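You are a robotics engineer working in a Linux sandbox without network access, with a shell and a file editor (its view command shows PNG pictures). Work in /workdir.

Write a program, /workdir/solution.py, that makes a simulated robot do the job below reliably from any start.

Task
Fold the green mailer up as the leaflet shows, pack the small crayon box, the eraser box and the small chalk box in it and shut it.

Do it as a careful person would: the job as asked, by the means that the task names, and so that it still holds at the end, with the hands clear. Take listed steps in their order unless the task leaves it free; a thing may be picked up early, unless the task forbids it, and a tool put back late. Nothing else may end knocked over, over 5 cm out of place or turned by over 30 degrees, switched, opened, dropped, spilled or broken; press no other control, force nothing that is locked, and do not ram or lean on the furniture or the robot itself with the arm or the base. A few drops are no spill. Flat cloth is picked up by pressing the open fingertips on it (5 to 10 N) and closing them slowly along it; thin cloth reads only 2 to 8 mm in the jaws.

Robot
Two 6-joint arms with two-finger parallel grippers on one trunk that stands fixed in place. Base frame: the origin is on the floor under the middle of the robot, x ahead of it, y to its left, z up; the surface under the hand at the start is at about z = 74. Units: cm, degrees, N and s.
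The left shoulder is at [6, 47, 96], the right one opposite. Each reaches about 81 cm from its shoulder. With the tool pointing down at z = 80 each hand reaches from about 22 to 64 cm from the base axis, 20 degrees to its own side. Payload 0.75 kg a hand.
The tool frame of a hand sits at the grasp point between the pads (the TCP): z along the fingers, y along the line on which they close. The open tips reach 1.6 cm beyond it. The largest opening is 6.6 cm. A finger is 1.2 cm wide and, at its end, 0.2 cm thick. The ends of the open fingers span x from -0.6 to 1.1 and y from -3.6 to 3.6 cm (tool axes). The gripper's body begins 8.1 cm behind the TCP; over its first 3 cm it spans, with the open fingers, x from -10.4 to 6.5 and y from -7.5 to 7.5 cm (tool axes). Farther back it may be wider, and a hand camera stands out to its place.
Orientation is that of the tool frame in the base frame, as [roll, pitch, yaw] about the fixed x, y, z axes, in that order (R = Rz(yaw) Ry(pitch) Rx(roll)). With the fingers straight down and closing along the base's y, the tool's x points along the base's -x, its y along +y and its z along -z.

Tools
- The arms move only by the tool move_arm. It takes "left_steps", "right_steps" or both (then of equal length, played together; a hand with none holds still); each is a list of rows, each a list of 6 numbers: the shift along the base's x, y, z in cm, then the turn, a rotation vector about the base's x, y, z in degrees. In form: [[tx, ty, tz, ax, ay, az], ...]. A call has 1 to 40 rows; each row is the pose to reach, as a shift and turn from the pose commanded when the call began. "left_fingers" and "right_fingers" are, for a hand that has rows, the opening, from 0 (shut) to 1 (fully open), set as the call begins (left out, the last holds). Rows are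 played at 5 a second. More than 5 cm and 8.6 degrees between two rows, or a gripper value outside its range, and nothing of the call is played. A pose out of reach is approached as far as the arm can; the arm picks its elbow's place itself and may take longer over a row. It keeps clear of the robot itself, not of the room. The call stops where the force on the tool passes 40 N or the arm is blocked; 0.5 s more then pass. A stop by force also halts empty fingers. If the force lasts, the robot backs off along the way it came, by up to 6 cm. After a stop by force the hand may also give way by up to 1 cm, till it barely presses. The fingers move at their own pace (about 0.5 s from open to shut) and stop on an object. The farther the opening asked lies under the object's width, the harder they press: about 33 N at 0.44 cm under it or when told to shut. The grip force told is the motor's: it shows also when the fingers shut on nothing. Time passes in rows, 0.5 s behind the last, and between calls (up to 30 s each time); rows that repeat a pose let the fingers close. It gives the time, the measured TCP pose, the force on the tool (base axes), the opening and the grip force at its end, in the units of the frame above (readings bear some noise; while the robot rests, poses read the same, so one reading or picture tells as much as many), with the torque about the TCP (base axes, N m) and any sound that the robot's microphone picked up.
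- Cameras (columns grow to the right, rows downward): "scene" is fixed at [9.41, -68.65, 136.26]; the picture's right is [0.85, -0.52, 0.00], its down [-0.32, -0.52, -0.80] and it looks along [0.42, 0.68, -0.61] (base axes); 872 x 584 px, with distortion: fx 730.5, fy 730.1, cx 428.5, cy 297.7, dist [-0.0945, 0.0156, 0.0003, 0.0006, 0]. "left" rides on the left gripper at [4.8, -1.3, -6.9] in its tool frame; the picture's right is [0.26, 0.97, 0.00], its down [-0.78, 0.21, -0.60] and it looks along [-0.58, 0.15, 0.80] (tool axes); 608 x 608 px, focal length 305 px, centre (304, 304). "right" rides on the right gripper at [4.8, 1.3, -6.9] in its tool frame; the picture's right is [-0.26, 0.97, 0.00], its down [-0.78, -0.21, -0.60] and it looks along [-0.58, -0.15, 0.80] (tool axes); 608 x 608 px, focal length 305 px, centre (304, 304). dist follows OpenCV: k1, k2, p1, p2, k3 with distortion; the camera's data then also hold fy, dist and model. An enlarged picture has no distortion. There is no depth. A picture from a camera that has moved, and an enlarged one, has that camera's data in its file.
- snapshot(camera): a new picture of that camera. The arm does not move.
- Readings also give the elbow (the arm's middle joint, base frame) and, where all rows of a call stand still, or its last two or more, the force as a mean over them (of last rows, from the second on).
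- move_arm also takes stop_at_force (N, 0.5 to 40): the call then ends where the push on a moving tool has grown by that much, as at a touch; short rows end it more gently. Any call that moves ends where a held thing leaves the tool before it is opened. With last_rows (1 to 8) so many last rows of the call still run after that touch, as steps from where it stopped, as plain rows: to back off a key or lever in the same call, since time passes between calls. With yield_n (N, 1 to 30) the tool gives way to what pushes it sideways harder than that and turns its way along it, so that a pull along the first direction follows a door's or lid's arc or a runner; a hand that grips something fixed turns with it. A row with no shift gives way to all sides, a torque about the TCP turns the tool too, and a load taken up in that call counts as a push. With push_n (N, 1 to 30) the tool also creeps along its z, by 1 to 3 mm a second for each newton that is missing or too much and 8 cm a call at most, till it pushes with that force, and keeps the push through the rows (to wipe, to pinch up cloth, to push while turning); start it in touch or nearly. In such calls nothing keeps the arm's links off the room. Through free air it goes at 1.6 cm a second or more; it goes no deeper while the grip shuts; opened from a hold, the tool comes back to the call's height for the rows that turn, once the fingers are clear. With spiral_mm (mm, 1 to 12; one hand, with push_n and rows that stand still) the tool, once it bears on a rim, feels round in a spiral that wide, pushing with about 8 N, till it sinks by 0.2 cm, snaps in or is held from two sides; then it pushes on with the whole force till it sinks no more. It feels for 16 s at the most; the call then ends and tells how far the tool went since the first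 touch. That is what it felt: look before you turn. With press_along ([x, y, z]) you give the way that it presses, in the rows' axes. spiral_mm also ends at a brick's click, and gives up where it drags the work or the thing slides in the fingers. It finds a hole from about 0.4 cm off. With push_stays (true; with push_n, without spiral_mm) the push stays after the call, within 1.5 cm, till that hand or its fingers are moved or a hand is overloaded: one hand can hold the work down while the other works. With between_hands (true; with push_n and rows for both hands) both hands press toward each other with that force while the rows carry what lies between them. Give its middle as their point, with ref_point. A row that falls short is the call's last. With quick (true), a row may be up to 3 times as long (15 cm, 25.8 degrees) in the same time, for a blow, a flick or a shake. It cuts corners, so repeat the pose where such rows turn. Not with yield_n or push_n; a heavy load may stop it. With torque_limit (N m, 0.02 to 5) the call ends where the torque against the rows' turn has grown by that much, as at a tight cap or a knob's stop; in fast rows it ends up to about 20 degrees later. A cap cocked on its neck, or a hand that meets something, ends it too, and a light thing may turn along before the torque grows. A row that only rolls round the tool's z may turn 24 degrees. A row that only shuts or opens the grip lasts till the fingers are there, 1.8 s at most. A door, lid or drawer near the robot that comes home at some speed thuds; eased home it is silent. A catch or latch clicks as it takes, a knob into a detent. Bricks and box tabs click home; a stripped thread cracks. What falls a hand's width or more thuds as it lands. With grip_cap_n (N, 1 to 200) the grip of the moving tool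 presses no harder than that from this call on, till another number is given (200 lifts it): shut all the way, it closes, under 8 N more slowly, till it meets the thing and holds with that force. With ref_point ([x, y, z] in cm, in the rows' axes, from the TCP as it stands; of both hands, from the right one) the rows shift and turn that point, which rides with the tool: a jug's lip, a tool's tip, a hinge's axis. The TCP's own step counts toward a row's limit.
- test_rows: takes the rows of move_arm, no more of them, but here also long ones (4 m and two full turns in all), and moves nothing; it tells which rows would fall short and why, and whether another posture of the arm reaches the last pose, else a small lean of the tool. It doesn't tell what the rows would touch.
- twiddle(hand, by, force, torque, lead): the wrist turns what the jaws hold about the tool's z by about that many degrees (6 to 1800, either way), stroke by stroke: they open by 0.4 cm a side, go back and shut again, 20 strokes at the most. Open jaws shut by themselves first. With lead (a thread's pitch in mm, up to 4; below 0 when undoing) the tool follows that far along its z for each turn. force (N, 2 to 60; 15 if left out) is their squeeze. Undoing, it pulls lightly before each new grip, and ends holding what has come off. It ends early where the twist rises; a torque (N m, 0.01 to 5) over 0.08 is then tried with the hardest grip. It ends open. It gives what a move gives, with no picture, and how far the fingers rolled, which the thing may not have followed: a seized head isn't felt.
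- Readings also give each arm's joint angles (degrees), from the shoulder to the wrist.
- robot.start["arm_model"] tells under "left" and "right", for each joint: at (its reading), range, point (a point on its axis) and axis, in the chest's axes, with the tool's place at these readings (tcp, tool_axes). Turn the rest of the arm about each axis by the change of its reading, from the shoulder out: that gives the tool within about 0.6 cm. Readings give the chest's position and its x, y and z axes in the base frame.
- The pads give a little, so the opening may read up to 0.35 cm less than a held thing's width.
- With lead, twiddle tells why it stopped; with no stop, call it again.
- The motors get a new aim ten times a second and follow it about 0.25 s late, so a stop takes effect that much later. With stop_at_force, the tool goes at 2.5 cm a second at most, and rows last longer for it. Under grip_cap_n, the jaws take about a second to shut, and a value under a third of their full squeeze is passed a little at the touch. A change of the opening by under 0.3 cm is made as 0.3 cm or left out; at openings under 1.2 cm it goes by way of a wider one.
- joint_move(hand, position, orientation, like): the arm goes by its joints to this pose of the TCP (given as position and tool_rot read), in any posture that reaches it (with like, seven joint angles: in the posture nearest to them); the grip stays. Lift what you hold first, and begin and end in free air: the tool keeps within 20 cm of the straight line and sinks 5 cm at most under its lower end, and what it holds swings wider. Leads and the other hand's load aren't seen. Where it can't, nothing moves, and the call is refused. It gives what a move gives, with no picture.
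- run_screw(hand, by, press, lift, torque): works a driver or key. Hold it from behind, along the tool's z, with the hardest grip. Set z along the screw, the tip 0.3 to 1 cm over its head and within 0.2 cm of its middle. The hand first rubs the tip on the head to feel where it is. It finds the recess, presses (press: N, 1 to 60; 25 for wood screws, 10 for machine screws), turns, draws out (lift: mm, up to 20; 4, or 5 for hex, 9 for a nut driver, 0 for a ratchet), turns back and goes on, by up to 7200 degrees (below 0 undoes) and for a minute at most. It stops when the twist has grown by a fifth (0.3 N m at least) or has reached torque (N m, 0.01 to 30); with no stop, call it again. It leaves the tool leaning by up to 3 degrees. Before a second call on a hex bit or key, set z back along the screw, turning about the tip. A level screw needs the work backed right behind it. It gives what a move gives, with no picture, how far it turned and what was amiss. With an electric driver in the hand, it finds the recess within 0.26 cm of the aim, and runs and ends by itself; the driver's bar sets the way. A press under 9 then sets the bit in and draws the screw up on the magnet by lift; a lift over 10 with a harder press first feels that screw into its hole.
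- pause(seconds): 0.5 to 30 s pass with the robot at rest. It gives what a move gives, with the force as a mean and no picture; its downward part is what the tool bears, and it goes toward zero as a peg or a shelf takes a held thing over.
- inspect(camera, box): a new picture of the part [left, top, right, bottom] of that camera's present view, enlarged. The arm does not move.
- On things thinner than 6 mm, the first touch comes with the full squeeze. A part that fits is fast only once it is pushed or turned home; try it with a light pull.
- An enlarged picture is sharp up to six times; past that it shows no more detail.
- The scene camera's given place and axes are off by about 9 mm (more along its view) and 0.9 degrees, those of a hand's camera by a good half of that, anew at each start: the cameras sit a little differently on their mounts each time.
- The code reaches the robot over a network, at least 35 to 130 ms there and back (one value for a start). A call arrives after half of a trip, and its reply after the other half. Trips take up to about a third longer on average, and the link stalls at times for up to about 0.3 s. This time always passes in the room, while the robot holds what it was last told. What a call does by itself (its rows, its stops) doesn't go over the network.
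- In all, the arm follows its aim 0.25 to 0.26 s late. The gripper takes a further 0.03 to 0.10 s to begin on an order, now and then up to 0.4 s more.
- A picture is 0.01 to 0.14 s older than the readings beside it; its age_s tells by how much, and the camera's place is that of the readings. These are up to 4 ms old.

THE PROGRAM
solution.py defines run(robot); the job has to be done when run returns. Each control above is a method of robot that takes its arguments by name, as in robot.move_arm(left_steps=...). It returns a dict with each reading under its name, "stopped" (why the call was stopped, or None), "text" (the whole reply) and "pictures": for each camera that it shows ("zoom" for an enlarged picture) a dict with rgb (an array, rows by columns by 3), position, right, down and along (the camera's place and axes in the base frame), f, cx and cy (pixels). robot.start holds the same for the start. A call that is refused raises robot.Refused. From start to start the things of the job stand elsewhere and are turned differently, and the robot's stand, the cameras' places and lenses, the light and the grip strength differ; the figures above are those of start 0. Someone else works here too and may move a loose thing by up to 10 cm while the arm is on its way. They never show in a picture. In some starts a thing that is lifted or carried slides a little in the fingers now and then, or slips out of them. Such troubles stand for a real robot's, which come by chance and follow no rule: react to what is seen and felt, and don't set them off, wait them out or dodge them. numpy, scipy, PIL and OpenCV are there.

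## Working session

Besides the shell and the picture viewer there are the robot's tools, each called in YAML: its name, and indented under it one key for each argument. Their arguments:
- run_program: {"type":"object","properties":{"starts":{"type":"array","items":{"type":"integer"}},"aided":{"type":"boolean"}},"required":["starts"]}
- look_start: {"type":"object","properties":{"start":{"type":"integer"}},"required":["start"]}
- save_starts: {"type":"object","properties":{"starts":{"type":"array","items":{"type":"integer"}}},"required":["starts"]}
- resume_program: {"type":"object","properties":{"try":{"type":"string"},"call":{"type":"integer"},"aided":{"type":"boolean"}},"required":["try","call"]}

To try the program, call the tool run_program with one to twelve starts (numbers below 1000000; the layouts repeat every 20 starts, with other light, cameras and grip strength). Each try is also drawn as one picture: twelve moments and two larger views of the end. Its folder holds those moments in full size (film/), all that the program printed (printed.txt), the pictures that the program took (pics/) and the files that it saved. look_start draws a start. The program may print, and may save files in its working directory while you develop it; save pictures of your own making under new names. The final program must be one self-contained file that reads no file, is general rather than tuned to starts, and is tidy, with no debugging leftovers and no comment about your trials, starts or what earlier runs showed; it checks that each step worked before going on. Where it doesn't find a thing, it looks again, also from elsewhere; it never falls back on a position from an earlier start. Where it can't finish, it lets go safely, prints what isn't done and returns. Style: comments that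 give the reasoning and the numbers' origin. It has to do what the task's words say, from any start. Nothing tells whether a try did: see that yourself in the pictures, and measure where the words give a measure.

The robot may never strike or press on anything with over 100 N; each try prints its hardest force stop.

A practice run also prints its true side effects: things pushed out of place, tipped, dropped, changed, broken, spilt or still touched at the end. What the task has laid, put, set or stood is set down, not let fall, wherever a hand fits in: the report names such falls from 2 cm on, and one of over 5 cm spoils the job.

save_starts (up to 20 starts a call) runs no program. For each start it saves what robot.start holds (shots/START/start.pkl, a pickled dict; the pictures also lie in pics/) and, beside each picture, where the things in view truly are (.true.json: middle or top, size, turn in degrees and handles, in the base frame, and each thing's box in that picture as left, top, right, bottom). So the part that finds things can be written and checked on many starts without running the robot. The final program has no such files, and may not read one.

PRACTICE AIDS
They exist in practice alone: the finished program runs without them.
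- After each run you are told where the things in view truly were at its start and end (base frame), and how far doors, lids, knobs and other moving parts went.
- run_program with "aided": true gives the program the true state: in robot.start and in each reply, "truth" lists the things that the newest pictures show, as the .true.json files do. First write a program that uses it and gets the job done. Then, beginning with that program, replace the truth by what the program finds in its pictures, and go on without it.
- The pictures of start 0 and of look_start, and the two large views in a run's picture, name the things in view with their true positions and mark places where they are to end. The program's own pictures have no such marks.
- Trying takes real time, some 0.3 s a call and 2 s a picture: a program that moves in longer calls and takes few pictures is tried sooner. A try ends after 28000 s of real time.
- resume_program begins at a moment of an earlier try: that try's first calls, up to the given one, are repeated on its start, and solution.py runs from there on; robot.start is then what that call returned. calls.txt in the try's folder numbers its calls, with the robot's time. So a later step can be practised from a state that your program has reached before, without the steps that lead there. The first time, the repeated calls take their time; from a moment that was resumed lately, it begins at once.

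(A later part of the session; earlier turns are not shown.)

View /workdir/pics/inside_114.png

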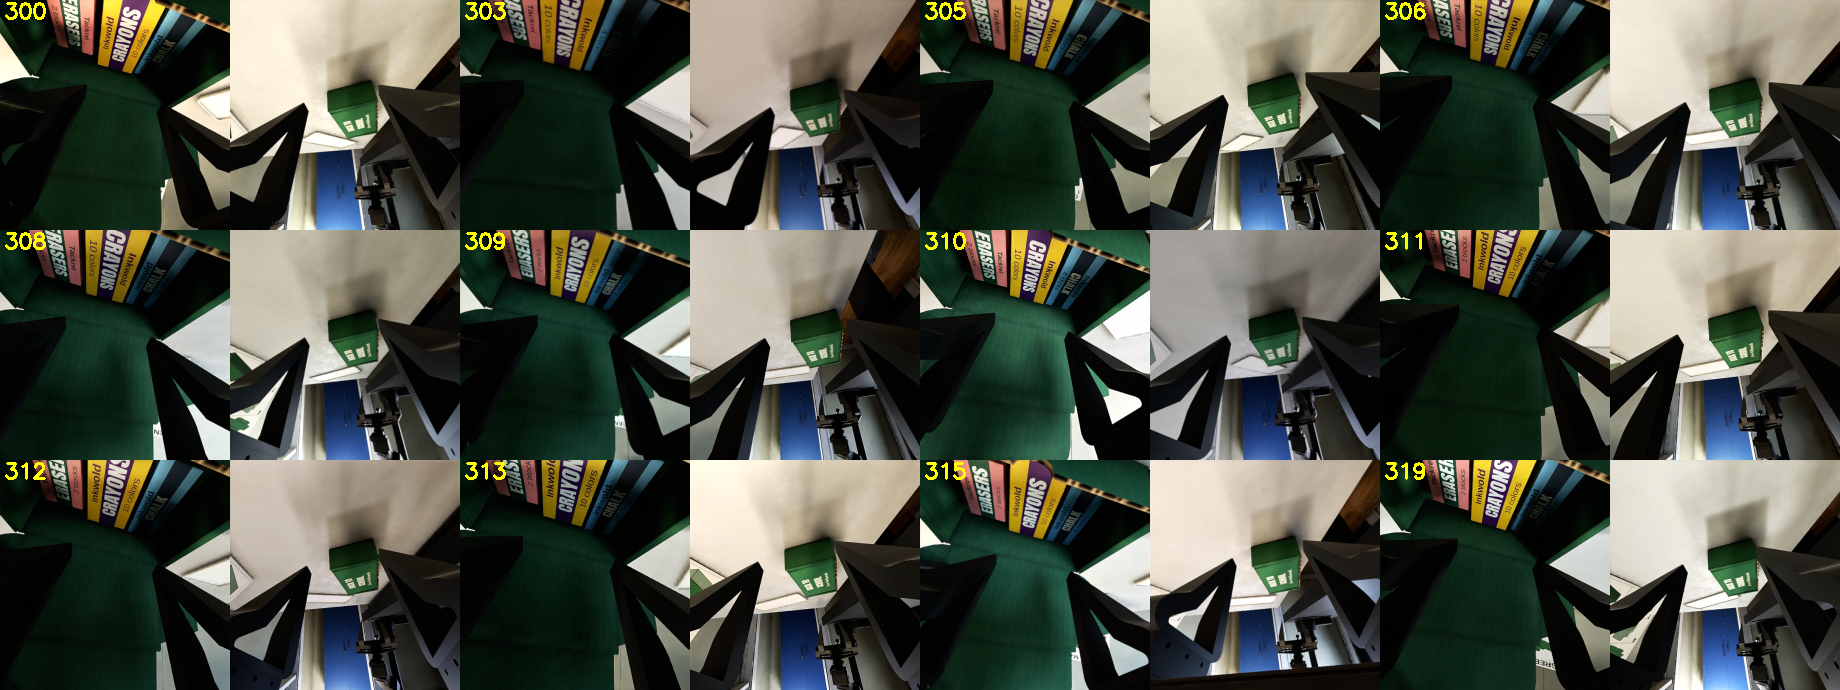

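run_program:
  starts: [301,302,304,307,314,316,317,318,325,329,333,339]
  aided: false

```text
start 301: the program ran to its end; ended at 1022 s after 526 calls; force stops 0; side effects: none; picture: runs/115_start301/film.png
truly, at the start (base frame, cm): green mailer middle [39.0, -4.9, 74.1], turned -77.0 degrees; small crayon box middle [35.2, 31.2, 75.2], turned 69.0 degrees; green mailer inside top [39.4, -4.8, 74.3], turned -77.0 degrees; eraser box middle [43.1, 27.6, 75.2], turned 69.0 degrees; small chalk box middle [50.4, 24.3, 75.2], turned 69.0 degrees; green mailer left front ear middle [28.8, 4.3, 74.1], turned to -0.0 degrees (shut 90.0, open 0.0); green mailer front wall middle [31.1, -6.7, 74.1], turned to 0.0 degrees (shut 90.0, open 0.0); green mailer left outer wall middle [36.3, 7.0, 74.1], turned to -0.0 degrees (shut 90.0, open 0.0); supply tray middle [43.1, 27.6, 74.5], turned 66.0 degrees; green mailer left wall top middle [35.6, 10.2, 74.1], turned to -0.0 degrees (shut 90.0, open 0.0); green mailer left inner wall middle [34.9, 13.3, 74.1], turned to -0.0 degrees (shut 90.0, open 0.0); green mailer right front ear middle [33.7, -17.6, 74.1], turned to -0.0 degrees (shut 90.0, open 0.0); green mailer left back ear middle [44.2, 7.8, 74.1], turned to 0.0 degrees (shut 90.0, open 0.0); green mailer back wall middle [46.8, -3.2, 74.1], turned to -0.0 degrees (shut 90.0, open 0.0); green mailer right outer wall middle [41.6, -16.9, 74.1], turned to -0.0 degrees (shut 90.0, open 0.0); green mailer right wall top middle [42.3, -20.0, 74.1], turned to -0.0 degrees (shut 90.0, open 0.0)
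truly, at the end (base frame, cm): green mailer right wall top middle [36.1, -19.5, 79.9], turned to 93.8 degrees (shut 90.0, open 0.0); green mailer left wall top middle [30.7, -2.3, 79.9], turned to 93.8 degrees (shut 90.0, open 0.0); green mailer right outer wall middle [36.2, -19.9, 77.1], turned to 89.5 degrees (shut 90.0, open 0.0); green mailer left outer wall middle [30.6, -2.0, 77.1], turned to 89.5 degrees (shut 90.0, open 0.0); green mailer right inner wall middle [36.0, -19.2, 77.1], turned to 85.5 degrees (shut 90.0, open 0.0); green mailer right lid wing middle [35.9, -18.6, 77.6], turned to 94.5 degrees (shut 90.0, open 0.0); green mailer left inner wall middle [30.8, -2.7, 77.1], turned to 85.5 degrees (shut 90.0, open 0.0); green mailer left lid wing middle [31.0, -3.2, 77.6], turned to 91.9 degrees (shut 90.0, open 0.0); green mailer lid middle [33.4, -10.9, 79.7], turned to 91.4 degrees (shut 90.0, open 0.0); day cup middle [51.0, -47.4, 75.5], turned -90.0 degrees; green mailer back wall middle [38.2, -9.4, 77.1], turned to 91.3 degrees (shut 90.0, open 0.0); green mailer front wall middle [28.4, -12.5, 77.0], turned to 89.1 degrees (shut 90.0, open 0.0); day cup middle [58.0, -45.3, 75.5], turned -90.0 degrees; supply tray middle [43.1, 27.6, 74.5], turned 66.0 degrees; day cup middle [51.0, -54.7, 75.5], turned -90.0 degrees; day cup middle [58.0, -52.5, 75.5], turned -90.0 degrees
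truly, parts that move: green mailer left front ear turns from 90 (shut) to 0 (open) degrees: -0 at the start, -13.6 to 152.1 on the way, 89.4 at the end; green mailer front wall turns from 90 (shut) to 0 (open) degrees: 0 at the start, 0 to 143 on the way, 89.1 at the end; green mailer left outer wall turns from 90 (shut) to 0 (open) degrees: -0 at the start, -0 to 90.5 on the way, 89.5 at the end; green mailer left wall top turns from 90 (shut) to 0 (open) degrees: -0 at the start, -0 to 99.5 on the way, 93.8 at the end; green mailer left inner wall turns from 90 (shut) to 0 (open) degrees: -0 at the start, -0.1 to 110 on the way, 85.5 at the end; green mailer right front ear turns from 90 (shut) to 0 (open) degrees: -0 at the start, -13.6 to 150.7 on the way, 89.4 at the end; green mailer left back ear turns from 90 (shut) to 0 (open) degrees: 0 at the start, -1.2 to 132.9 on the way, 89.5 at the end; green mailer back wall turns from 90 (shut) to 0 (open) degrees: -0 at the start, -0.1 to 138.9 on the way, 91.3 at the end
The mailer is folded, packed and shut.

start 302: the program ran to its end; ended at 1108 s after 562 calls; force stops 0; side effects: none; picture: runs/115_start302/film.png
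truly, at the start (base frame, cm): green mailer middle [34.3, -12.4, 74.1], turned -92.0 degrees; small crayon box middle [48.3, 23.2, 75.2], turned -99.0 degrees; green mailer inside top [34.7, -12.4, 74.3], turned -92.0 degrees; eraser box middle [39.9, 25.0, 75.2], turned -99.0 degrees; small chalk box middle [32.1, 26.8, 75.2], turned -99.0 degrees; supply tray middle [39.9, 25.0, 74.5], turned -102.0 degrees; green mailer left inner wall middle [34.9, 6.3, 74.1], turned to -0.0 degrees (shut 90.0, open 0.0); green mailer front wall middle [26.3, -12.1, 74.1], turned to 0.0 degrees (shut 90.0, open 0.0); green mailer left front ear middle [26.8, -0.9, 74.1], turned to -0.0 degrees (shut 90.0, open 0.0); green mailer left wall top middle [34.8, 3.1, 74.1], turned to -0.0 degrees (shut 90.0, open 0.0); green mailer left outer wall middle [34.7, -0.1, 74.1], turned to -0.0 degrees (shut 90.0, open 0.0); green mailer left back ear middle [42.6, -1.4, 74.1], turned to 0.0 degrees (shut 90.0, open 0.0); green mailer back wall middle [42.4, -12.6, 74.1], turned to -0.0 degrees (shut 90.0, open 0.0); green mailer right front ear middle [26.1, -23.4, 74.1], turned to -0.0 degrees (shut 90.0, open 0.0); green mailer right outer wall middle [34.0, -24.6, 74.1], turned to -0.0 degrees (shut 90.0, open 0.0); green mailer left lid wing middle [50.6, -2.5, 74.1], turned to 0.0 degrees (shut 90.0, open 0.0)
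truly, at the end (base frame, cm): green mailer right wall top middle [36.0, -19.2, 79.9], turned to 93.1 degrees (shut 90.0, open 0.0); green mailer left wall top middle [30.7, -1.9, 79.9], turned to 93.6 degrees (shut 90.0, open 0.0); green mailer right outer wall middle [36.1, -19.5, 77.1], turned to 89.5 degrees (shut 90.0, open 0.0); green mailer left outer wall middle [30.6, -1.6, 77.1], turned to 89.5 degrees (shut 90.0, open 0.0); green mailer right inner wall middle [35.9, -18.8, 77.1], turned to 86.2 degrees (shut 90.0, open 0.0); green mailer right lid wing middle [35.8, -18.2, 77.6], turned to 93.7 degrees (shut 90.0, open 0.0); green mailer left inner wall middle [30.8, -2.3, 77.1], turned to 85.7 degrees (shut 90.0, open 0.0); green mailer left lid wing middle [31.1, -2.7, 77.6], turned to 91.3 degrees (shut 90.0, open 0.0); green mailer lid middle [33.4, -10.5, 79.7], turned to 91.5 degrees (shut 90.0, open 0.0); supply tray middle [39.9, 25.0, 74.5], turned -102.0 degrees; green mailer back wall middle [38.2, -9.1, 77.1], turned to 91.2 degrees (shut 90.0, open 0.0); green mailer front wall middle [28.4, -12.1, 77.0], turned to 89.2 degrees (shut 90.0, open 0.0); day cup middle [46.0, -52.4, 75.5], turned -90.0 degrees; day cup middle [53.0, -50.3, 75.5], turned -90.0 degrees; timer battery middle [61.0, -51.7, 76.9], turned -90.0 degrees; day cup middle [46.0, -59.7, 75.5], turned -90.0 degrees
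truly, parts that move: green mailer left inner wall turns from 90 (shut) to 0 (open) degrees: -0 at the start, -0 to 109.9 on the way, 85.7 at the end; green mailer front wall turns from 90 (shut) to 0 (open) degrees: 0 at the start, 0 to 142.7 on the way, 89.2 at the end; green mailer left front ear turns from 90 (shut) to 0 (open) degrees: -0 at the start, -13 to 151.1 on the way, 89.4 at the end; green mailer left wall top turns from 90 (shut) to 0 (open) degrees: -0 at the start, -0 to 99.5 on the way, 93.6 at the end; green mailer left outer wall turns from 90 (shut) to 0 (open) degrees: -0 at the start, -0 to 90.5 on the way, 89.5 at the end; green mailer left back ear turns from 90 (shut) to 0 (open) degrees: 0 at the start, -1.1 to 132 on the way, 89.4 at the end; green mailer back wall turns from 90 (shut) to 0 (open) degrees: -0 at the start, -0 to 138.1 on the way, 91.2 at the end; green mailer right front ear turns from 90 (shut) to 0 (open) degrees: -0 at the start, -13 to 154.9 on the way, 89.4 at the end
Trouble at 'pack the chalk box': the chalk box has slid in the fingers
Trouble at 'pack the chalk box': the chalk box has slid in the fingers
The mailer is folded, packed and shut.

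start 304: the program ran to its end; ended at 994 s after 527 calls; force stops 0; side effects: none; picture: runs/115_start304/film.png
truly, at the start (base frame, cm): green mailer middle [37.4, -19.4, 74.1], turned -102.0 degrees; small crayon box middle [39.1, 27.0, 75.2], turned 3.0 degrees; green mailer inside top [37.8, -19.4, 74.3], turned -102.0 degrees; eraser box middle [39.1, 18.4, 75.2], turned 3.0 degrees; small chalk box middle [39.1, 10.4, 75.2], turned 3.0 degrees; green mailer left front ear middle [32.0, -6.7, 74.1], turned to -0.0 degrees (shut 90.0, open 0.0); green mailer front wall middle [29.6, -17.7, 74.1], turned to 0.0 degrees (shut 90.0, open 0.0); supply tray middle [39.1, 18.4, 74.5], turned 0.0 degrees; green mailer left outer wall middle [40.0, -7.4, 74.1], turned to -0.0 degrees (shut 90.0, open 0.0); green mailer left wall top middle [40.6, -4.2, 74.1], turned to -0.0 degrees (shut 90.0, open 0.0); green mailer left inner wall middle [41.3, -1.1, 74.1], turned to -0.0 degrees (shut 90.0, open 0.0); green mailer right front ear middle [27.4, -28.7, 74.1], turned to -0.0 degrees (shut 90.0, open 0.0); green mailer left back ear middle [47.5, -10.0, 74.1], turned to 0.0 degrees (shut 90.0, open 0.0); green mailer back wall middle [45.3, -21.0, 74.1], turned to -0.0 degrees (shut 90.0, open 0.0); green mailer right outer wall middle [34.9, -31.3, 74.1], turned to -0.0 degrees (shut 90.0, open 0.0); green mailer right wall top middle [34.3, -34.5, 74.1], turned to -0.0 degrees (shut 90.0, open 0.0)
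truly, at the end (base frame, cm): green mailer right wall top middle [36.2, -19.7, 79.9], turned to 93.1 degrees (shut 90.0, open 0.0); green mailer left wall top middle [31.0, -2.4, 79.9], turned to 93.7 degrees (shut 90.0, open 0.0); green mailer right outer wall middle [36.2, -20.0, 77.1], turned to 89.5 degrees (shut 90.0, open 0.0); green mailer left outer wall middle [30.9, -2.1, 77.1], turned to 89.5 degrees (shut 90.0, open 0.0); green mailer right inner wall middle [36.0, -19.3, 77.1], turned to 86.1 degrees (shut 90.0, open 0.0); green mailer right lid wing middle [35.9, -18.6, 77.6], turned to 96.4 degrees (shut 90.0, open 0.0); green mailer left inner wall middle [31.1, -2.8, 77.1], turned to 85.6 degrees (shut 90.0, open 0.0); green mailer left lid wing middle [31.4, -3.2, 77.6], turned to 92.3 degrees (shut 90.0, open 0.0); supply tray middle [39.1, 18.4, 74.5], turned 0.0 degrees; green mailer lid middle [33.6, -11.0, 79.7], turned to 91.3 degrees (shut 90.0, open 0.0); green mailer tuck flap middle [28.9, -12.4, 76.9], turned to 88.2 degrees (shut 90.0, open 0.0); green mailer back wall middle [38.5, -9.6, 77.1], turned to 91.3 degrees (shut 90.0, open 0.0); green mailer front wall middle [28.6, -12.5, 77.0], turned to 89.1 degrees (shut 90.0, open 0.0); day cup middle [51.0, -57.4, 75.5], turned -90.0 degrees; day cup middle [58.0, -55.3, 75.5], turned -90.0 degrees; day cup middle [51.0, -64.7, 75.5], turned -90.0 degrees
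truly, parts that move: green mailer left front ear turns from 90 (shut) to 0 (open) degrees: -0 at the start, -13 to 152.3 on the way, 89.4 at the end; green mailer front wall turns from 90 (shut) to 0 (open) degrees: 0 at the start, 0 to 142.7 on the way, 89.1 at the end; green mailer left outer wall turns from 90 (shut) to 0 (open) degrees: -0 at the start, -0 to 90.5 on the way, 89.5 at the end; green mailer left wall top turns from 90 (shut) to 0 (open) degrees: -0 at the start, -0 to 99.5 on the way, 93.7 at the end; green mailer left inner wall turns from 90 (shut) to 0 (open) degrees: -0 at the start, -0 to 112.7 on the way, 85.6 at the end; green mailer right front ear turns from 90 (shut) to 0 (open) degrees: -0 at the start, -13 to 143.9 on the way, 89.4 at the end; green mailer left back ear turns from 90 (shut) to 0 (open) degrees: 0 at the start, -1.1 to 132.6 on the way, 89.5 at the end; green mailer back wall turns from 90 (shut) to 0 (open) degrees: -0 at the start, -0.1 to 139.4 on the way, 91.3 at the end
The mailer is folded, packed and shut.

start 307: the program ran to its end; ended at 1016 s after 565 calls; force stops 0; side effects: none; picture: runs/115_start307/film.png
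truly, at the start (base frame, cm): green mailer middle [29.5, -10.8, 74.1], turned -86.0 degrees; small crayon box middle [32.8, 33.5, 75.2], turned 20.0 degrees; green mailer inside top [29.9, -10.7, 74.3], turned -86.0 degrees; eraser box middle [35.3, 25.3, 75.2], turned 20.0 degrees; small chalk box middle [37.7, 17.7, 75.2], turned 20.0 degrees; green mailer back wall middle [37.6, -10.3, 74.1], turned to -0.0 degrees (shut 90.0, open 0.0); green mailer left back ear middle [36.7, 0.9, 74.1], turned to 0.0 degrees (shut 90.0, open 0.0); green mailer lid middle [45.4, -9.8, 74.1], turned to -0.0 degrees (shut 90.0, open 0.0); green mailer left outer wall middle [28.8, 1.5, 74.1], turned to -0.0 degrees (shut 90.0, open 0.0); green mailer front wall middle [21.5, -11.3, 74.1], turned to 0.0 degrees (shut 90.0, open 0.0); green mailer right back ear middle [38.1, -21.5, 74.1], turned to 0.0 degrees (shut 90.0, open 0.0); green mailer right outer wall middle [30.3, -23.0, 74.1], turned to -0.0 degrees (shut 90.0, open 0.0); green mailer left lid wing middle [44.8, 0.5, 74.1], turned to 0.0 degrees (shut 90.0, open 0.0); green mailer left wall top middle [28.6, 4.7, 74.1], turned to -0.0 degrees (shut 90.0, open 0.0); green mailer left front ear middle [20.9, 0.0, 74.1], turned to -0.0 degrees (shut 90.0, open 0.0); green mailer right lid wing middle [46.1, -20.1, 74.1], turned to 0.0 degrees (shut 90.0, open 0.0)
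truly, at the end (base frame, cm): green mailer middle [34.1, -8.1, 74.1], turned -107.0 degrees; small crayon box middle [32.8, 33.5, 75.2], turned 20.0 degrees; green mailer inside top [34.5, -8.2, 74.3], turned -107.0 degrees; eraser box middle [35.3, 25.3, 75.2], turned 20.0 degrees; small chalk box middle [37.7, 17.7, 75.2], turned 20.0 degrees; green mailer right lid wing middle [35.8, -19.4, 85.0], turned to 0.2 degrees (shut 90.0, open 0.0); green mailer tuck flap middle [38.6, -9.4, 92.5], turned to 0.0 degrees (shut 90.0, open 0.0); green mailer left lid wing middle [41.9, 0.3, 85.0], turned to 0.5 degrees (shut 90.0, open 0.0); green mailer right wall top middle [31.5, -16.7, 79.9], turned to 93.5 degrees (shut 90.0, open 0.0); green mailer lid middle [38.9, -9.5, 84.9], turned to 1.5 degrees (shut 90.0, open 0.0); green mailer right outer wall middle [31.4, -17.0, 77.1], turned to 89.5 degrees (shut 90.0, open 0.0); green mailer right inner wall middle [31.6, -16.3, 77.1], turned to 85.8 degrees (shut 90.0, open 0.0); green mailer left wall top middle [36.8, 0.6, 79.9], turned to 93.8 degrees (shut 90.0, open 0.0); green mailer left outer wall middle [36.9, 0.9, 77.1], turned to 89.5 degrees (shut 90.0, open 0.0); green mailer left front ear middle [34.0, 1.4, 76.9], turned to 89.4 degrees (shut 90.0, open 0.0); green mailer left inner wall middle [36.7, 0.2, 77.1], turned to 85.5 degrees (shut 90.0, open 0.0)
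truly, parts that move: green mailer back wall turns from 90 (shut) to 0 (open) degrees: -0 at the start, -0.2 to 139.4 on the way, 90.4 at the end; green mailer left back ear turns from 90 (shut) to 0 (open) degrees: 0 at the start, -1.1 to 133.7 on the way, 89.4 at the end; green mailer lid turns from 90 (shut) to 0 (open) degrees: -0 at the start, -0 to 4 on the way, 1.5 at the end; green mailer left outer wall turns from 90 (shut) to 0 (open) degrees: -0 at the start, -0.1 to 90.5 on the way, 89.5 at the end; green mailer front wall turns from 90 (shut) to 0 (open) degrees: 0 at the start, 0 to 143.4 on the way, 89.8 at the end; green mailer right back ear turns from 90 (shut) to 0 (open) degrees: 0 at the start, -21.5 to 134.9 on the way, 89.4 at the end; green mailer right outer wall turns from 90 (shut) to 0 (open) degrees: -0 at the start, -0.1 to 90.4 on the way, 89.5 at the end; green mailer left lid wing turns from 90 (shut) to 0 (open) degrees: 0 at the start, -2.2 to 0.8 on the way, 0.5 at the end
Trouble at 'pack the eraser box': the eraser box is not in the mailer
Trouble at 'pack the eraser box': the eraser box is not in the mailer
Trouble at 'pack the eraser box': the eraser box is not in the mailer
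Trouble at 'pack the eraser box': the eraser box is not in the mailer
Trouble at 'pack the eraser box': the eraser box is not in the mailer
Trouble at 'pack the eraser box': the eraser box is not in the mailer
Not done: pack the eraser box; pack the chalk box; pack the crayon box; leave the wings room beside the boxes; fold the left wing in; fold the right wing in; fold the tuck; shut the lid

start 314: the program ran to its end; ended at 953 s after 482 calls; force stops 0; side effects: none; picture: runs/115_start314/film.png
truly, at the start (base frame, cm): green mailer middle [33.2, -15.7, 74.1], turned -94.0 degrees; small crayon box middle [46.6, 25.6, 75.2], turned 93.0 degrees; green mailer inside top [33.6, -15.7, 74.3], turned -94.0 degrees; eraser box middle [55.2, 25.5, 75.2], turned 93.0 degrees; small chalk box middle [63.2, 25.5, 75.2], turned 93.0 degrees; green mailer front wall middle [25.2, -15.1, 74.1], turned to -0.0 degrees (shut 90.0, open 0.0); green mailer back wall middle [41.2, -16.3, 74.1], turned to -0.0 degrees (shut 90.0, open 0.0); green mailer left outer wall middle [34.0, -3.5, 74.1], turned to -0.0 degrees (shut 90.0, open 0.0); green mailer left front ear middle [26.1, -3.9, 74.1], turned to -0.0 degrees (shut 90.0, open 0.0); green mailer left back ear middle [41.9, -5.0, 74.1], turned to 0.0 degrees (shut 90.0, open 0.0); green mailer left wall top middle [34.3, -0.3, 74.1], turned to -0.0 degrees (shut 90.0, open 0.0); green mailer right outer wall middle [32.3, -27.9, 74.1], turned to -0.0 degrees (shut 90.0, open 0.0); green mailer right front ear middle [24.5, -26.4, 74.1], turned to -0.0 degrees (shut 90.0, open 0.0); green mailer right back ear middle [40.3, -27.5, 74.1], turned to 0.0 degrees (shut 90.0, open 0.0); green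 mailer left inner wall middle [34.5, 2.9, 74.1], turned to -0.0 degrees (shut 90.0, open 0.0); green mailer lid middle [49.1, -16.8, 74.1], turned to -0.0 degrees (shut 90.0, open 0.0)
truly, at the end (base frame, cm): green mailer right wall top middle [35.8, -19.4, 79.9], turned to 93.5 degrees (shut 90.0, open 0.0); green mailer left wall top middle [30.3, -2.2, 79.9], turned to 93.8 degrees (shut 90.0, open 0.0); green mailer right outer wall middle [35.9, -19.8, 77.1], turned to 89.5 degrees (shut 90.0, open 0.0); green mailer left outer wall middle [30.2, -1.9, 77.1], turned to 89.5 degrees (shut 90.0, open 0.0); green mailer right inner wall middle [35.7, -19.1, 77.1], turned to 85.8 degrees (shut 90.0, open 0.0); green mailer right lid wing middle [35.6, -18.5, 77.6], turned to 93.9 degrees (shut 90.0, open 0.0); green mailer left lid wing middle [30.7, -3.0, 77.6], turned to 89.6 degrees (shut 90.0, open 0.0); green mailer left inner wall middle [30.4, -2.6, 77.1], turned to 85.5 degrees (shut 90.0, open 0.0); green mailer lid middle [33.1, -10.8, 79.7], turned to 91.4 degrees (shut 90.0, open 0.0); green mailer back wall middle [37.9, -9.3, 77.1], turned to 91.3 degrees (shut 90.0, open 0.0); green mailer front wall middle [28.1, -12.4, 77.0], turned to 89.1 degrees (shut 90.0, open 0.0); day cup middle [51.0, -52.4, 75.5], turned -90.0 degrees; day cup middle [58.0, -50.3, 75.5], turned -90.0 degrees; day cup middle [51.0, -59.7, 75.5], turned -90.0 degrees; day cup middle [58.0, -57.5, 75.5], turned -90.0 degrees; timer battery middle [66.0, -51.7, 76.9], turned -90.0 degrees
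truly, parts that move: green mailer front wall turns from 90 (shut) to 0 (open) degrees: -0 at the start, -0 to 143.7 on the way, 89.1 at the end; green mailer back wall turns from 90 (shut) to 0 (open) degrees: -0 at the start, -0 to 137.9 on the way, 91.3 at the end; green mailer left outer wall turns from 90 (shut) to 0 (open) degrees: -0 at the start, -0 to 90.5 on the way, 89.5 at the end; green mailer left front ear turns from 90 (shut) to 0 (open) degrees: -0 at the start, -15.1 to 153.1 on the way, 89.4 at the end; green mailer left back ear turns from 90 (shut) to 0 (open) degrees: 0 at the start, -1.2 to 133.8 on the way, 89.4 at the end; green mailer left wall top turns from 90 (shut) to 0 (open) degrees: -0 at the start, -0 to 99.5 on the way, 93.8 at the end; green mailer right outer wall turns from 90 (shut) to 0 (open) degrees: -0 at the start, -0 to 90.5 on the way, 89.5 at the end; green mailer right front ear turns from 90 (shut) to 0 (open) degrees: -0 at the start, -15.1 to 147.3 on the way, 89.4 at the end
The mailer is folded, packed and shut.

start 316: the program ran to its end; ended at 993 s after 508 calls; force stops 0; side effects: none; picture: runs/115_start316/film.png
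truly, at the start (base frame, cm): green mailer middle [34.5, -13.4, 74.1], turned -51.0 degrees; small crayon box middle [35.4, 15.9, 75.2], turned 131.0 degrees; green mailer inside top [34.9, -13.1, 74.3], turned -51.0 degrees; eraser box middle [42.1, 21.3, 75.2], turned 131.0 degrees; small chalk box middle [48.4, 26.3, 75.2], turned 131.0 degrees; supply tray middle [42.1, 21.3, 74.5], turned 128.0 degrees; green mailer front wall middle [28.3, -18.4, 74.1], turned to 0.0 degrees (shut 90.0, open 0.0); green mailer back wall middle [40.9, -8.4, 74.1], turned to -0.0 degrees (shut 90.0, open 0.0); green mailer left outer wall middle [26.9, -3.8, 74.1], turned to -0.0 degrees (shut 90.0, open 0.0); green mailer left front ear middle [21.4, -9.5, 74.1], turned to -0.0 degrees (shut 90.0, open 0.0); green mailer right outer wall middle [42.2, -23.0, 74.1], turned to -0.0 degrees (shut 90.0, open 0.0); green mailer right front ear middle [35.4, -27.1, 74.1], turned to -0.0 degrees (shut 90.0, open 0.0); green mailer left back ear middle [33.7, 0.3, 74.1], turned to 0.0 degrees (shut 90.0, open 0.0); green mailer left wall top middle [24.9, -1.3, 74.1], turned to -0.0 degrees (shut 90.0, open 0.0); green mailer right back ear middle [47.7, -17.3, 74.1], turned to 0.0 degrees (shut 90.0, open 0.0); green mailer left lid wing middle [40.6, 4.6, 74.1], turned to 0.0 degrees (shut 90.0, open 0.0)
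truly, at the end (base frame, cm): green mailer left wall top middle [31.0, -2.0, 79.9], turned to 93.8 degrees (shut 90.0, open 0.0); green mailer right wall top middle [36.6, -19.2, 79.9], turned to 93.6 degrees (shut 90.0, open 0.0); green mailer left outer wall middle [30.9, -1.7, 77.1], turned to 89.5 degrees (shut 90.0, open 0.0); green mailer right outer wall middle [36.7, -19.5, 77.1], turned to 89.5 degrees (shut 90.0, open 0.0); green mailer left inner wall middle [31.2, -2.4, 77.1], turned to 85.5 degrees (shut 90.0, open 0.0); green mailer right inner wall middle [36.5, -18.8, 77.1], turned to 85.7 degrees (shut 90.0, open 0.0); green mailer left lid wing middle [31.4, -2.9, 77.6], turned to 93.6 degrees (shut 90.0, open 0.0); green mailer right lid wing middle [36.4, -18.2, 77.6], turned to 94.5 degrees (shut 90.0, open 0.0); green mailer lid middle [33.9, -10.6, 79.7], turned to 91.3 degrees (shut 90.0, open 0.0); supply tray middle [42.1, 21.3, 74.5], turned 128.0 degrees; green mailer back wall middle [38.7, -9.1, 77.1], turned to 91.3 degrees (shut 90.0, open 0.0); green mailer tuck flap middle [29.2, -12.1, 76.9], turned to 88.2 degrees (shut 90.0, open 0.0); green mailer front wall middle [28.9, -12.2, 77.0], turned to 89.1 degrees (shut 90.0, open 0.0); day cup middle [46.0, -57.4, 75.5], turned -90.0 degrees; day cup middle [53.0, -55.3, 75.5], turned -90.0 degrees; timer battery middle [61.0, -56.7, 76.9], turned -90.0 degrees
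truly, parts that move: green mailer front wall turns from 90 (shut) to 0 (open) degrees: 0 at the start, 0 to 142.5 on the way, 89.1 at the end; green mailer back wall turns from 90 (shut) to 0 (open) degrees: -0 at the start, -0.1 to 137.8 on the way, 91.3 at the end; green mailer left outer wall turns from 90 (shut) to 0 (open) degrees: -0 at the start, -0 to 90.5 on the way, 89.5 at the end; green mailer left front ear turns from 90 (shut) to 0 (open) degrees: -0 at the start, -12.7 to 148.1 on the way, 89.4 at the end; green mailer right outer wall turns from 90 (shut) to 0 (open) degrees: -0 at the start, -0 to 90.5 on the way, 89.5 at the end; green mailer right front ear turns from 90 (shut) to 0 (open) degrees: -0 at the start, -12.7 to 148 on the way, 89.4 at the end; green mailer left back ear turns from 90 (shut) to 0 (open) degrees: 0 at the start, -1.2 to 134.4 on the way, 89.4 at the end; green mailer left wall top turns from 90 (shut) to 0 (open) degrees: -0 at the start, -0 to 99.5 on the way, 93.8 at the end
The mailer is folded, packed and shut.

start 317: the program ran to its end; ended at 1569 s after 815 calls; force stops 1, the hardest at 58 N; side effects: none; picture: runs/115_start317/film.png
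truly, at the start (base frame, cm): green mailer middle [37.8, -14.5, 74.1], turned -95.0 degrees; small crayon box middle [51.7, 22.6, 75.2], turned -80.0 degrees; green mailer inside top [38.2, -14.5, 74.3], turned -95.0 degrees; eraser box middle [43.1, 21.5, 75.2], turned -80.0 degrees; small chalk box middle [35.2, 20.5, 75.2], turned -80.0 degrees; green mailer back wall middle [45.9, -15.2, 74.1], turned to -0.0 degrees (shut 90.0, open 0.0); supply tray middle [43.1, 21.5, 74.5], turned -83.0 degrees; green mailer front wall middle [29.8, -13.7, 74.1], turned to 0.0 degrees (shut 90.0, open 0.0); green mailer right outer wall middle [36.7, -26.7, 74.1], turned to -0.0 degrees (shut 90.0, open 0.0); green mailer right back ear middle [44.7, -26.3, 74.1], turned to 0.0 degrees (shut 90.0, open 0.0); green mailer right front ear middle [28.9, -24.9, 74.1], turned to -0.0 degrees (shut 90.0, open 0.0); green mailer right wall top middle [36.4, -29.9, 74.1], turned to -0.0 degrees (shut 90.0, open 0.0); green mailer left outer wall middle [38.9, -2.2, 74.1], turned to -0.0 degrees (shut 90.0, open 0.0); green mailer left back ear middle [46.7, -4.0, 74.1], turned to 0.0 degrees (shut 90.0, open 0.0); green mailer lid middle [53.7, -15.9, 74.1], turned to -0.0 degrees (shut 90.0, open 0.0); green mailer left front ear middle [30.9, -2.6, 74.1], turned to -0.0 degrees (shut 90.0, open 0.0)
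truly, at the end (base frame, cm): green mailer middle [34.0, -19.7, 74.1], turned -86.0 degrees; small crayon box middle [51.7, 22.6, 75.2], turned -80.0 degrees; green mailer inside top [34.4, -19.7, 74.3], turned -86.0 degrees; eraser box middle [43.1, 21.5, 75.2], turned -80.0 degrees; small chalk box middle [35.2, 20.5, 75.2], turned -80.0 degrees; green mailer left lid wing middle [40.7, -8.9, 84.7], turned to 1.4 degrees (shut 90.0, open 0.0); green mailer tuck flap middle [43.0, -19.1, 92.1], turned to -0.0 degrees (shut 90.0, open 0.0); green mailer lid middle [41.4, -19.2, 84.7], turned to -0.2 degrees (shut 90.0, open 0.0); green mailer right lid wing middle [42.1, -29.5, 84.7], turned to -1.0 degrees (shut 90.0, open 0.0); green mailer right inner wall middle [34.9, -33.3, 79.5], turned to 7.5 degrees (shut 90.0, open 0.0); green mailer left back ear middle [37.0, -9.9, 77.3], turned to 75.0 degrees (shut 90.0, open 0.0); green mailer right wall top middle [34.9, -34.3, 76.6], turned to 82.5 degrees (shut 90.0, open 0.0); green mailer left front ear middle [29.5, -10.9, 77.5], turned to 87.0 degrees (shut 90.0, open 0.0); green mailer right front ear middle [30.7, -29.2, 77.5], turned to 83.3 degrees (shut 90.0, open 0.0); green mailer left wall top middle [33.0, -4.2, 74.2], turned to 0.5 degrees (shut 90.0, open 0.0); green mailer left outer wall middle [33.2, -7.5, 74.2], turned to 0.0 degrees (shut 90.0, open 0.0)
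truly, parts that move: green mailer back wall turns from 90 (shut) to 0 (open) degrees: -0 at the start, -0.1 to 137.3 on the way, 82.1 at the end; green mailer front wall turns from 90 (shut) to 0 (open) degrees: 0 at the start, 0 to 132.9 on the way, 76.8 at the end; green mailer right outer wall turns from 90 (shut) to 0 (open) degrees: -0 at the start, -0 to 90.5 on the way, 20.8 at the end; green mailer right back ear turns from 90 (shut) to 0 (open) degrees: 0 at the start, -21.6 to 137.9 on the way, 94.5 at the end; green mailer right front ear turns from 90 (shut) to 0 (open) degrees: -0 at the start, -0 to 144.8 on the way, 83.3 at the end; green mailer right wall top turns from 90 (shut) to 0 (open) degrees: -0 at the start, -0 to 139.2 on the way, 82.5 at the end; green mailer left outer wall turns from 90 (shut) to 0 (open) degrees: -0 at the start, -0 to 8.8 on the way, 0 at the end; green mailer left back ear turns from 90 (shut) to 0 (open) degrees: 0 at the start, -1.2 to 133.4 on the way, 75 at the end
Trouble at 'roll the right side wall': the right side wall does not click home
Trouble at 'roll the right side wall': the right side wall does not click home
Trouble at 'roll the right side wall': the right side wall does not click home
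Trouble at 'roll the right side wall': stopped in row 14 (right hand): the force on the tool passed its limit at 58 N (the readings are from after the stop); the commanded pose is now the measured one
Trouble at 'roll the right side wall': the right side wall does not click home
Trouble at 'roll the right side wall': the right side wall does not click home
Not done: roll the right side wall; roll the left side wall; pack the eraser box; pack the chalk box; pack the crayon box; leave the wings room beside the boxes; fold the left wing in; fold the right wing in; fold the tuck; shut the lid

start 318: the program ran to its end; ended at 1016 s after 521 calls; force stops 0; side effects: none; picture: runs/115_start318/film.png
truly, at the start (base frame, cm): green mailer middle [36.1, -26.6, 74.1], turned -58.0 degrees; small crayon box middle [44.1, 9.0, 75.2], turned -94.0 degrees; eraser box middle [35.6, 10.0, 75.2], turned -94.0 degrees; small chalk box middle [27.6, 10.9, 75.2], turned -94.0 degrees; green mailer right wall top middle [44.4, -39.6, 74.1], turned to -0.0 degrees (shut 90.0, open 0.0); green mailer right outer wall middle [42.7, -36.9, 74.1], turned to -0.0 degrees (shut 90.0, open 0.0); green mailer right inner wall middle [46.1, -42.3, 74.1], turned to -0.0 degrees (shut 90.0, open 0.0); supply tray middle [35.6, 10.0, 74.5], turned -97.0 degrees; green mailer right front ear middle [35.5, -40.3, 74.1], turned to -0.0 degrees (shut 90.0, open 0.0); green mailer right back ear middle [48.8, -31.8, 74.1], turned to 0.0 degrees (shut 90.0, open 0.0); green mailer left lid wing middle [44.1, -9.3, 74.1], turned to 0.0 degrees (shut 90.0, open 0.0); green mailer left back ear middle [36.8, -12.8, 74.1], turned to 0.0 degrees (shut 90.0, open 0.0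); green mailer front wall middle [29.4, -30.8, 74.1], turned to 0.0 degrees (shut 90.0, open 0.0); green mailer right lid wing middle [55.2, -26.7, 74.1], turned to 0.0 degrees (shut 90.0, open 0.0); green mailer left inner wall middle [26.2, -10.8, 74.1], turned to -0.0 degrees (shut 90.0, open 0.0); green mailer back wall middle [43.0, -22.2, 74.1], turned to -0.0 degrees (shut 90.0, open 0.0)
truly, at the end (base frame, cm): green mailer right wall top middle [36.8, -19.5, 79.9], turned to 93.5 degrees (shut 90.0, open 0.0); green mailer left wall top middle [31.5, -2.2, 79.9], turned to 93.8 degrees (shut 90.0, open 0.0); supply tray middle [35.6, 10.0, 74.5], turned -97.0 degrees; green mailer right outer wall middle [36.9, -19.8, 77.1], turned to 89.5 degrees (shut 90.0, open 0.0); green mailer left outer wall middle [31.4, -1.9, 77.1], turned to 89.5 degrees (shut 90.0, open 0.0); green mailer right inner wall middle [36.7, -19.1, 77.1], turned to 85.8 degrees (shut 90.0, open 0.0); green mailer right lid wing middle [36.6, -18.6, 77.6], turned to 90.8 degrees (shut 90.0, open 0.0); green mailer left inner wall middle [31.7, -2.6, 77.1], turned to 85.4 degrees (shut 90.0, open 0.0); green mailer left lid wing middle [31.9, -3.1, 77.6], turned to 93.3 degrees (shut 90.0, open 0.0); green mailer lid middle [34.2, -10.8, 79.7], turned to 91.4 degrees (shut 90.0, open 0.0); green mailer tuck flap middle [29.5, -12.3, 76.9], turned to 88.1 degrees (shut 90.0, open 0.0); green mailer front wall middle [29.2, -12.4, 77.0], turned to 89.2 degrees (shut 90.0, open 0.0); green mailer back wall middle [39.0, -9.4, 77.1], turned to 91.2 degrees (shut 90.0, open 0.0); mailer leaflet middle [76.7, -21.5, 87.3], turned -105.0 degrees; day cup middle [53.0, -65.3, 75.5], turned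 -90.0 degrees; day cup middle [46.0, -67.4, 75.5], turned -90.0 degrees
truly, parts that move: green mailer right wall top turns from 90 (shut) to 0 (open) degrees: -0 at the start, -0 to 96.8 on the way, 93.5 at the end; green mailer right outer wall turns from 90 (shut) to 0 (open) degrees: -0 at the start, -0 to 90.5 on the way, 89.5 at the end; green mailer right inner wall turns from 90 (shut) to 0 (open) degrees: -0 at the start, -0 to 111.6 on the way, 85.8 at the end; green mailer right front ear turns from 90 (shut) to 0 (open) degrees: -0 at the start, -13.6 to 148 on the way, 89.4 at the end; green mailer right back ear turns from 90 (shut) to 0 (open) degrees: 0 at the start, -21.5 to 131.5 on the way, 89.4 at the end; green mailer left lid wing turns from 90 (shut) to 0 (open) degrees: 0 at the start, 0 to 160 on the way, 93.3 at the end; green mailer left back ear turns from 90 (shut) to 0 (open) degrees: 0 at the start, -1.1 to 132.8 on the way, 89.4 at the end; green mailer front wall turns from 90 (shut) to 0 (open) degrees: 0 at the start, 0 to 142.9 on the way, 89.2 at the end
The mailer is folded, packed and shut.

start 325: the program ran to its end; ended at 980 s after 509 calls; force stops 0; side effects: none; picture: runs/115_start325/film.png
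truly, at the start (base frame, cm): green mailer middle [39.0, -13.7, 74.1], turned -60.0 degrees; small crayon box middle [53.8, 33.5, 75.2], turned -33.0 degrees; green mailer inside top [39.3, -13.5, 74.3], turned -60.0 degrees; eraser box middle [48.7, 26.5, 75.2], turned -33.0 degrees; small chalk box middle [44.0, 20.1, 75.2], turned -33.0 degrees; green mailer front wall middle [32.0, -17.8, 74.1], turned to 0.0 degrees (shut 90.0, open 0.0); green mailer left front ear middle [26.5, -8.0, 74.1], turned to -0.0 degrees (shut 90.0, open 0.0); green mailer left outer wall middle [32.8, -3.1, 74.1], turned to -0.0 degrees (shut 90.0, open 0.0); supply tray middle [48.7, 26.5, 74.5], turned -36.0 degrees; green mailer left wall top middle [31.1, -0.3, 74.1], turned to -0.0 degrees (shut 90.0, open 0.0); green mailer back wall middle [45.9, -9.6, 74.1], turned to -0.0 degrees (shut 90.0, open 0.0); green mailer left back ear middle [40.1, 0.0, 74.1], turned to 0.0 degrees (shut 90.0, open 0.0); green mailer left inner wall middle [29.5, 2.4, 74.1], turned to -0.0 degrees (shut 90.0, open 0.0); green mailer right front ear middle [37.8, -27.4, 74.1], turned to -0.0 degrees (shut 90.0, open 0.0); green mailer right outer wall middle [45.2, -24.3, 74.1], turned to -0.0 degrees (shut 90.0, open 0.0); green mailer right back ear middle [51.5, -19.4, 74.1], turned to 0.0 degrees (shut 90.0, open 0.0)
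truly, at the end (base frame, cm): green mailer right wall top middle [37.3, -19.0, 79.9], turned to 93.6 degrees (shut 90.0, open 0.0); green mailer left wall top middle [31.7, -1.8, 79.9], turned to 93.9 degrees (shut 90.0, open 0.0); green mailer right outer wall middle [37.4, -19.3, 77.1], turned to 89.5 degrees (shut 90.0, open 0.0); green mailer left outer wall middle [31.6, -1.5, 77.1], turned to 89.5 degrees (shut 90.0, open 0.0); green mailer right inner wall middle [37.2, -18.6, 77.1], turned to 85.7 degrees (shut 90.0, open 0.0); green mailer right lid wing middle [37.1, -18.1, 77.6], turned to 92.9 degrees (shut 90.0, open 0.0); green mailer left lid wing middle [32.1, -2.6, 77.6], turned to 90.4 degrees (shut 90.0, open 0.0); green mailer left inner wall middle [31.8, -2.2, 77.1], turned to 85.4 degrees (shut 90.0, open 0.0); green mailer lid middle [34.6, -10.4, 79.7], turned to 91.4 degrees (shut 90.0, open 0.0); green mailer tuck flap middle [29.9, -11.9, 76.9], turned to 88.1 degrees (shut 90.0, open 0.0); green mailer front wall middle [29.6, -12.0, 77.0], turned to 89.2 degrees (shut 90.0, open 0.0); green mailer back wall middle [39.4, -8.8, 77.1], turned to 91.2 degrees (shut 90.0, open 0.0); day cup middle [46.0, -52.4, 75.5], turned -90.0 degrees; day cup middle [53.0, -50.3, 75.5], turned -90.0 degrees; supply tray middle [48.7, 26.5, 74.5], turned -36.0 degrees; timer battery middle [61.0, -51.7, 76.9], turned -90.0 degrees
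truly, parts that move: green mailer front wall turns from 90 (shut) to 0 (open) degrees: 0 at the start, 0 to 142.6 on the way, 89.2 at the end; green mailer left front ear turns from 90 (shut) to 0 (open) degrees: -0 at the start, -12.8 to 147 on the way, 89.4 at the end; green mailer left outer wall turns from 90 (shut) to 0 (open) degrees: -0 at the start, -0.1 to 90.5 on the way, 89.5 at the end; green mailer left wall top turns from 90 (shut) to 0 (open) degrees: -0 at the start, -0 to 99.5 on the way, 93.9 at the end; green mailer back wall turns from 90 (shut) to 0 (open) degrees: -0 at the start, -0.1 to 138.5 on the way, 91.2 at the end; green mailer left back ear turns from 90 (shut) to 0 (open) degrees: 0 at the start, -1.1 to 134.3 on the way, 89.4 at the end; green mailer left inner wall turns from 90 (shut) to 0 (open) degrees: -0 at the start, -0 to 108.9 on the way, 85.4 at the end; green mailer right front ear turns from 90 (shut) to 0 (open) degrees: -0 at the start, -12.8 to 150 on the way, 89.4 at the end
The mailer is folded, packed and shut.

start 329: the program ran to its end; ended at 1083 s after 555 calls; force stops 0; side effects: none; picture: runs/115_start329/film.png
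truly, at the start (base frame, cm): green mailer middle [41.2, -10.6, 74.1], turned -123.0 degrees; small crayon box middle [38.6, 18.7, 75.2], turned 101.0 degrees; green mailer inside top [41.6, -10.8, 74.3], turned -123.0 degrees; eraser box middle [47.1, 19.9, 75.2], turned 101.0 degrees; small chalk box middle [55.0, 20.9, 75.2], turned 101.0 degrees; green mailer front wall middle [34.5, -6.1, 74.1], turned to 0.0 degrees (shut 90.0, open 0.0); green mailer right front ear middle [28.4, -15.6, 74.1], turned to -0.0 degrees (shut 90.0, open 0.0); green mailer right outer wall middle [34.5, -20.8, 74.1], turned to -0.0 degrees (shut 90.0, open 0.0); supply tray middle [47.1, 19.9, 74.5], turned 98.0 degrees; green mailer right wall top middle [32.7, -23.5, 74.1], turned to -0.0 degrees (shut 90.0, open 0.0); green mailer right inner wall middle [31.0, -26.1, 74.1], turned to -0.0 degrees (shut 90.0, open 0.0); green mailer back wall middle [48.0, -15.0, 74.1], turned to -0.0 degrees (shut 90.0, open 0.0); green mailer right back ear middle [41.6, -24.3, 74.1], turned to 0.0 degrees (shut 90.0, open 0.0); green mailer left front ear middle [40.8, 3.2, 74.1], turned to -0.0 degrees (shut 90.0, open 0.0); green mailer left outer wall middle [48.0, -0.3, 74.1], turned to -0.0 degrees (shut 90.0, open 0.0); green mailer left wall top middle [49.8, 2.4, 74.1], turned to -0.0 degrees (shut 90.0, open 0.0)
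truly, at the end (base frame, cm): green mailer right wall top middle [35.5, -19.5, 79.9], turned to 93.6 degrees (shut 90.0, open 0.0); green mailer left wall top middle [30.6, -2.1, 79.9], turned to 93.8 degrees (shut 90.0, open 0.0); green mailer right outer wall middle [35.6, -19.8, 77.1], turned to 89.5 degrees (shut 90.0, open 0.0); green mailer left outer wall middle [30.5, -1.8, 77.1], turned to 89.5 degrees (shut 90.0, open 0.0); green mailer right inner wall middle [35.4, -19.1, 77.1], turned to 85.7 degrees (shut 90.0, open 0.0); green mailer right lid wing middle [35.3, -18.4, 77.6], turned to 96.8 degrees (shut 90.0, open 0.0); green mailer left inner wall middle [30.7, -2.5, 77.1], turned to 85.5 degrees (shut 90.0, open 0.0); green mailer left lid wing middle [31.0, -3.3, 77.6], turned to 99.9 degrees (shut 90.0, open 0.0); green mailer lid middle [33.1, -10.8, 79.7], turned to 91.4 degrees (shut 90.0, open 0.0); green mailer back wall middle [37.9, -9.4, 77.1], turned to 91.3 degrees (shut 90.0, open 0.0); green mailer tuck flap middle [28.3, -12.2, 76.9], turned to 88.2 degrees (shut 90.0, open 0.0); green mailer front wall middle [28.0, -12.3, 77.0], turned to 89.1 degrees (shut 90.0, open 0.0); supply tray middle [47.1, 19.9, 74.5], turned 98.0 degrees; day cup middle [56.0, -52.4, 75.5], turned -90.0 degrees; day cup middle [63.0, -50.3, 75.5], turned -90.0 degrees; day cup middle [56.0, -59.7, 75.5], turned -90.0 degrees
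truly, parts that move: green mailer front wall turns from 90 (shut) to 0 (open) degrees: 0 at the start, 0 to 143.5 on the way, 89.1 at the end; green mailer right front ear turns from 90 (shut) to 0 (open) degrees: -0 at the start, -14.7 to 152.9 on the way, 89.4 at the end; green mailer right outer wall turns from 90 (shut) to 0 (open) degrees: -0 at the start, -0 to 90.5 on the way, 89.5 at the end; green mailer right wall top turns from 90 (shut) to 0 (open) degrees: -0 at the start, -0 to 97.9 on the way, 93.6 at the end; green mailer right inner wall turns from 90 (shut) to 0 (open) degrees: -0 at the start, -0 to 107 on the way, 85.7 at the end; green mailer back wall turns from 90 (shut) to 0 (open) degrees: -0 at the start, -0.3 to 139.1 on the way, 91.3 at the end; green mailer right back ear turns from 90 (shut) to 0 (open) degrees: 0 at the start, -21.2 to 133.2 on the way, 89.5 at the end; green mailer left front ear turns from 90 (shut) to 0 (open) degrees: -0 at the start, -14.7 to 151.3 on the way, 89.4 at the end
The mailer is folded, packed and shut.

start 333: the program ran to its end; ended at 1031 s after 531 calls; force stops 0; side effects: none; picture: runs/115_start333/film.png
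truly, at the start (base frame, cm): green mailer middle [31.6, -14.7, 74.1], turned -111.0 degrees; small crayon box middle [39.5, 16.8, 75.2], turned 119.0 degrees; green mailer inside top [32.0, -14.9, 74.3], turned -111.0 degrees; eraser box middle [47.3, 20.6, 75.2], turned 119.0 degrees; small chalk box middle [54.5, 24.1, 75.2], turned 119.0 degrees; supply tray middle [47.3, 20.6, 74.5], turned 116.0 degrees; green mailer left outer wall middle [36.0, -3.3, 74.1], turned to -0.0 degrees (shut 90.0, open 0.0); green mailer front wall middle [24.1, -11.9, 74.1], turned to 0.0 degrees (shut 90.0, open 0.0); green mailer back wall middle [39.2, -17.6, 74.1], turned to -0.0 degrees (shut 90.0, open 0.0); green mailer left back ear middle [43.0, -7.0, 74.1], turned to 0.0 degrees (shut 90.0, open 0.0); green mailer left front ear middle [28.2, -1.4, 74.1], turned to -0.0 degrees (shut 90.0, open 0.0); green mailer left wall top middle [37.1, -0.2, 74.1], turned to -0.0 degrees (shut 90.0, open 0.0); green mailer left inner wall middle [38.2, 2.7, 74.1], turned to -0.0 degrees (shut 90.0, open 0.0); green mailer lid middle [46.5, -20.4, 74.1], turned to -0.0 degrees (shut 90.0, open 0.0); green mailer right outer wall middle [27.3, -26.2, 74.1], turned to -0.0 degrees (shut 90.0, open 0.0); green mailer left lid wing middle [50.2, -10.7, 74.1], turned to 0.0 degrees (shut 90.0, open 0.0)
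truly, at the end (base frame, cm): green mailer right wall top middle [35.7, -19.4, 79.9], turned to 93.3 degrees (shut 90.0, open 0.0); green mailer left wall top middle [30.4, -2.2, 79.9], turned to 93.9 degrees (shut 90.0, open 0.0); green mailer right outer wall middle [35.8, -19.7, 77.1], turned to 89.5 degrees (shut 90.0, open 0.0); green mailer left outer wall middle [30.3, -1.8, 77.1], turned to 89.5 degrees (shut 90.0, open 0.0); green mailer right inner wall middle [35.6, -19.0, 77.1], turned to 86.0 degrees (shut 90.0, open 0.0); green mailer right lid wing middle [35.5, -18.4, 77.6], turned to 96.7 degrees (shut 90.0, open 0.0); green mailer left inner wall middle [30.5, -2.5, 77.1], turned to 85.4 degrees (shut 90.0, open 0.0); green mailer left lid wing middle [30.7, -3.0, 77.6], turned to 91.4 degrees (shut 90.0, open 0.0); green mailer lid middle [33.1, -10.8, 79.7], turned to 91.4 degrees (shut 90.0, open 0.0); green mailer back wall middle [37.9, -9.3, 77.1], turned to 91.3 degrees (shut 90.0, open 0.0); green mailer tuck flap middle [28.3, -12.2, 76.9], turned to 88.2 degrees (shut 90.0, open 0.0); green mailer front wall middle [28.1, -12.3, 77.0], turned to 89.2 degrees (shut 90.0, open 0.0); supply tray middle [47.3, 20.6, 74.5], turned 116.0 degrees; day cup middle [46.0, -57.4, 75.5], turned -90.0 degrees; day cup middle [53.0, -55.3, 75.5], turned -90.0 degrees; mailer leaflet middle [73.4, -21.9, 87.3], turned -73.0 degrees
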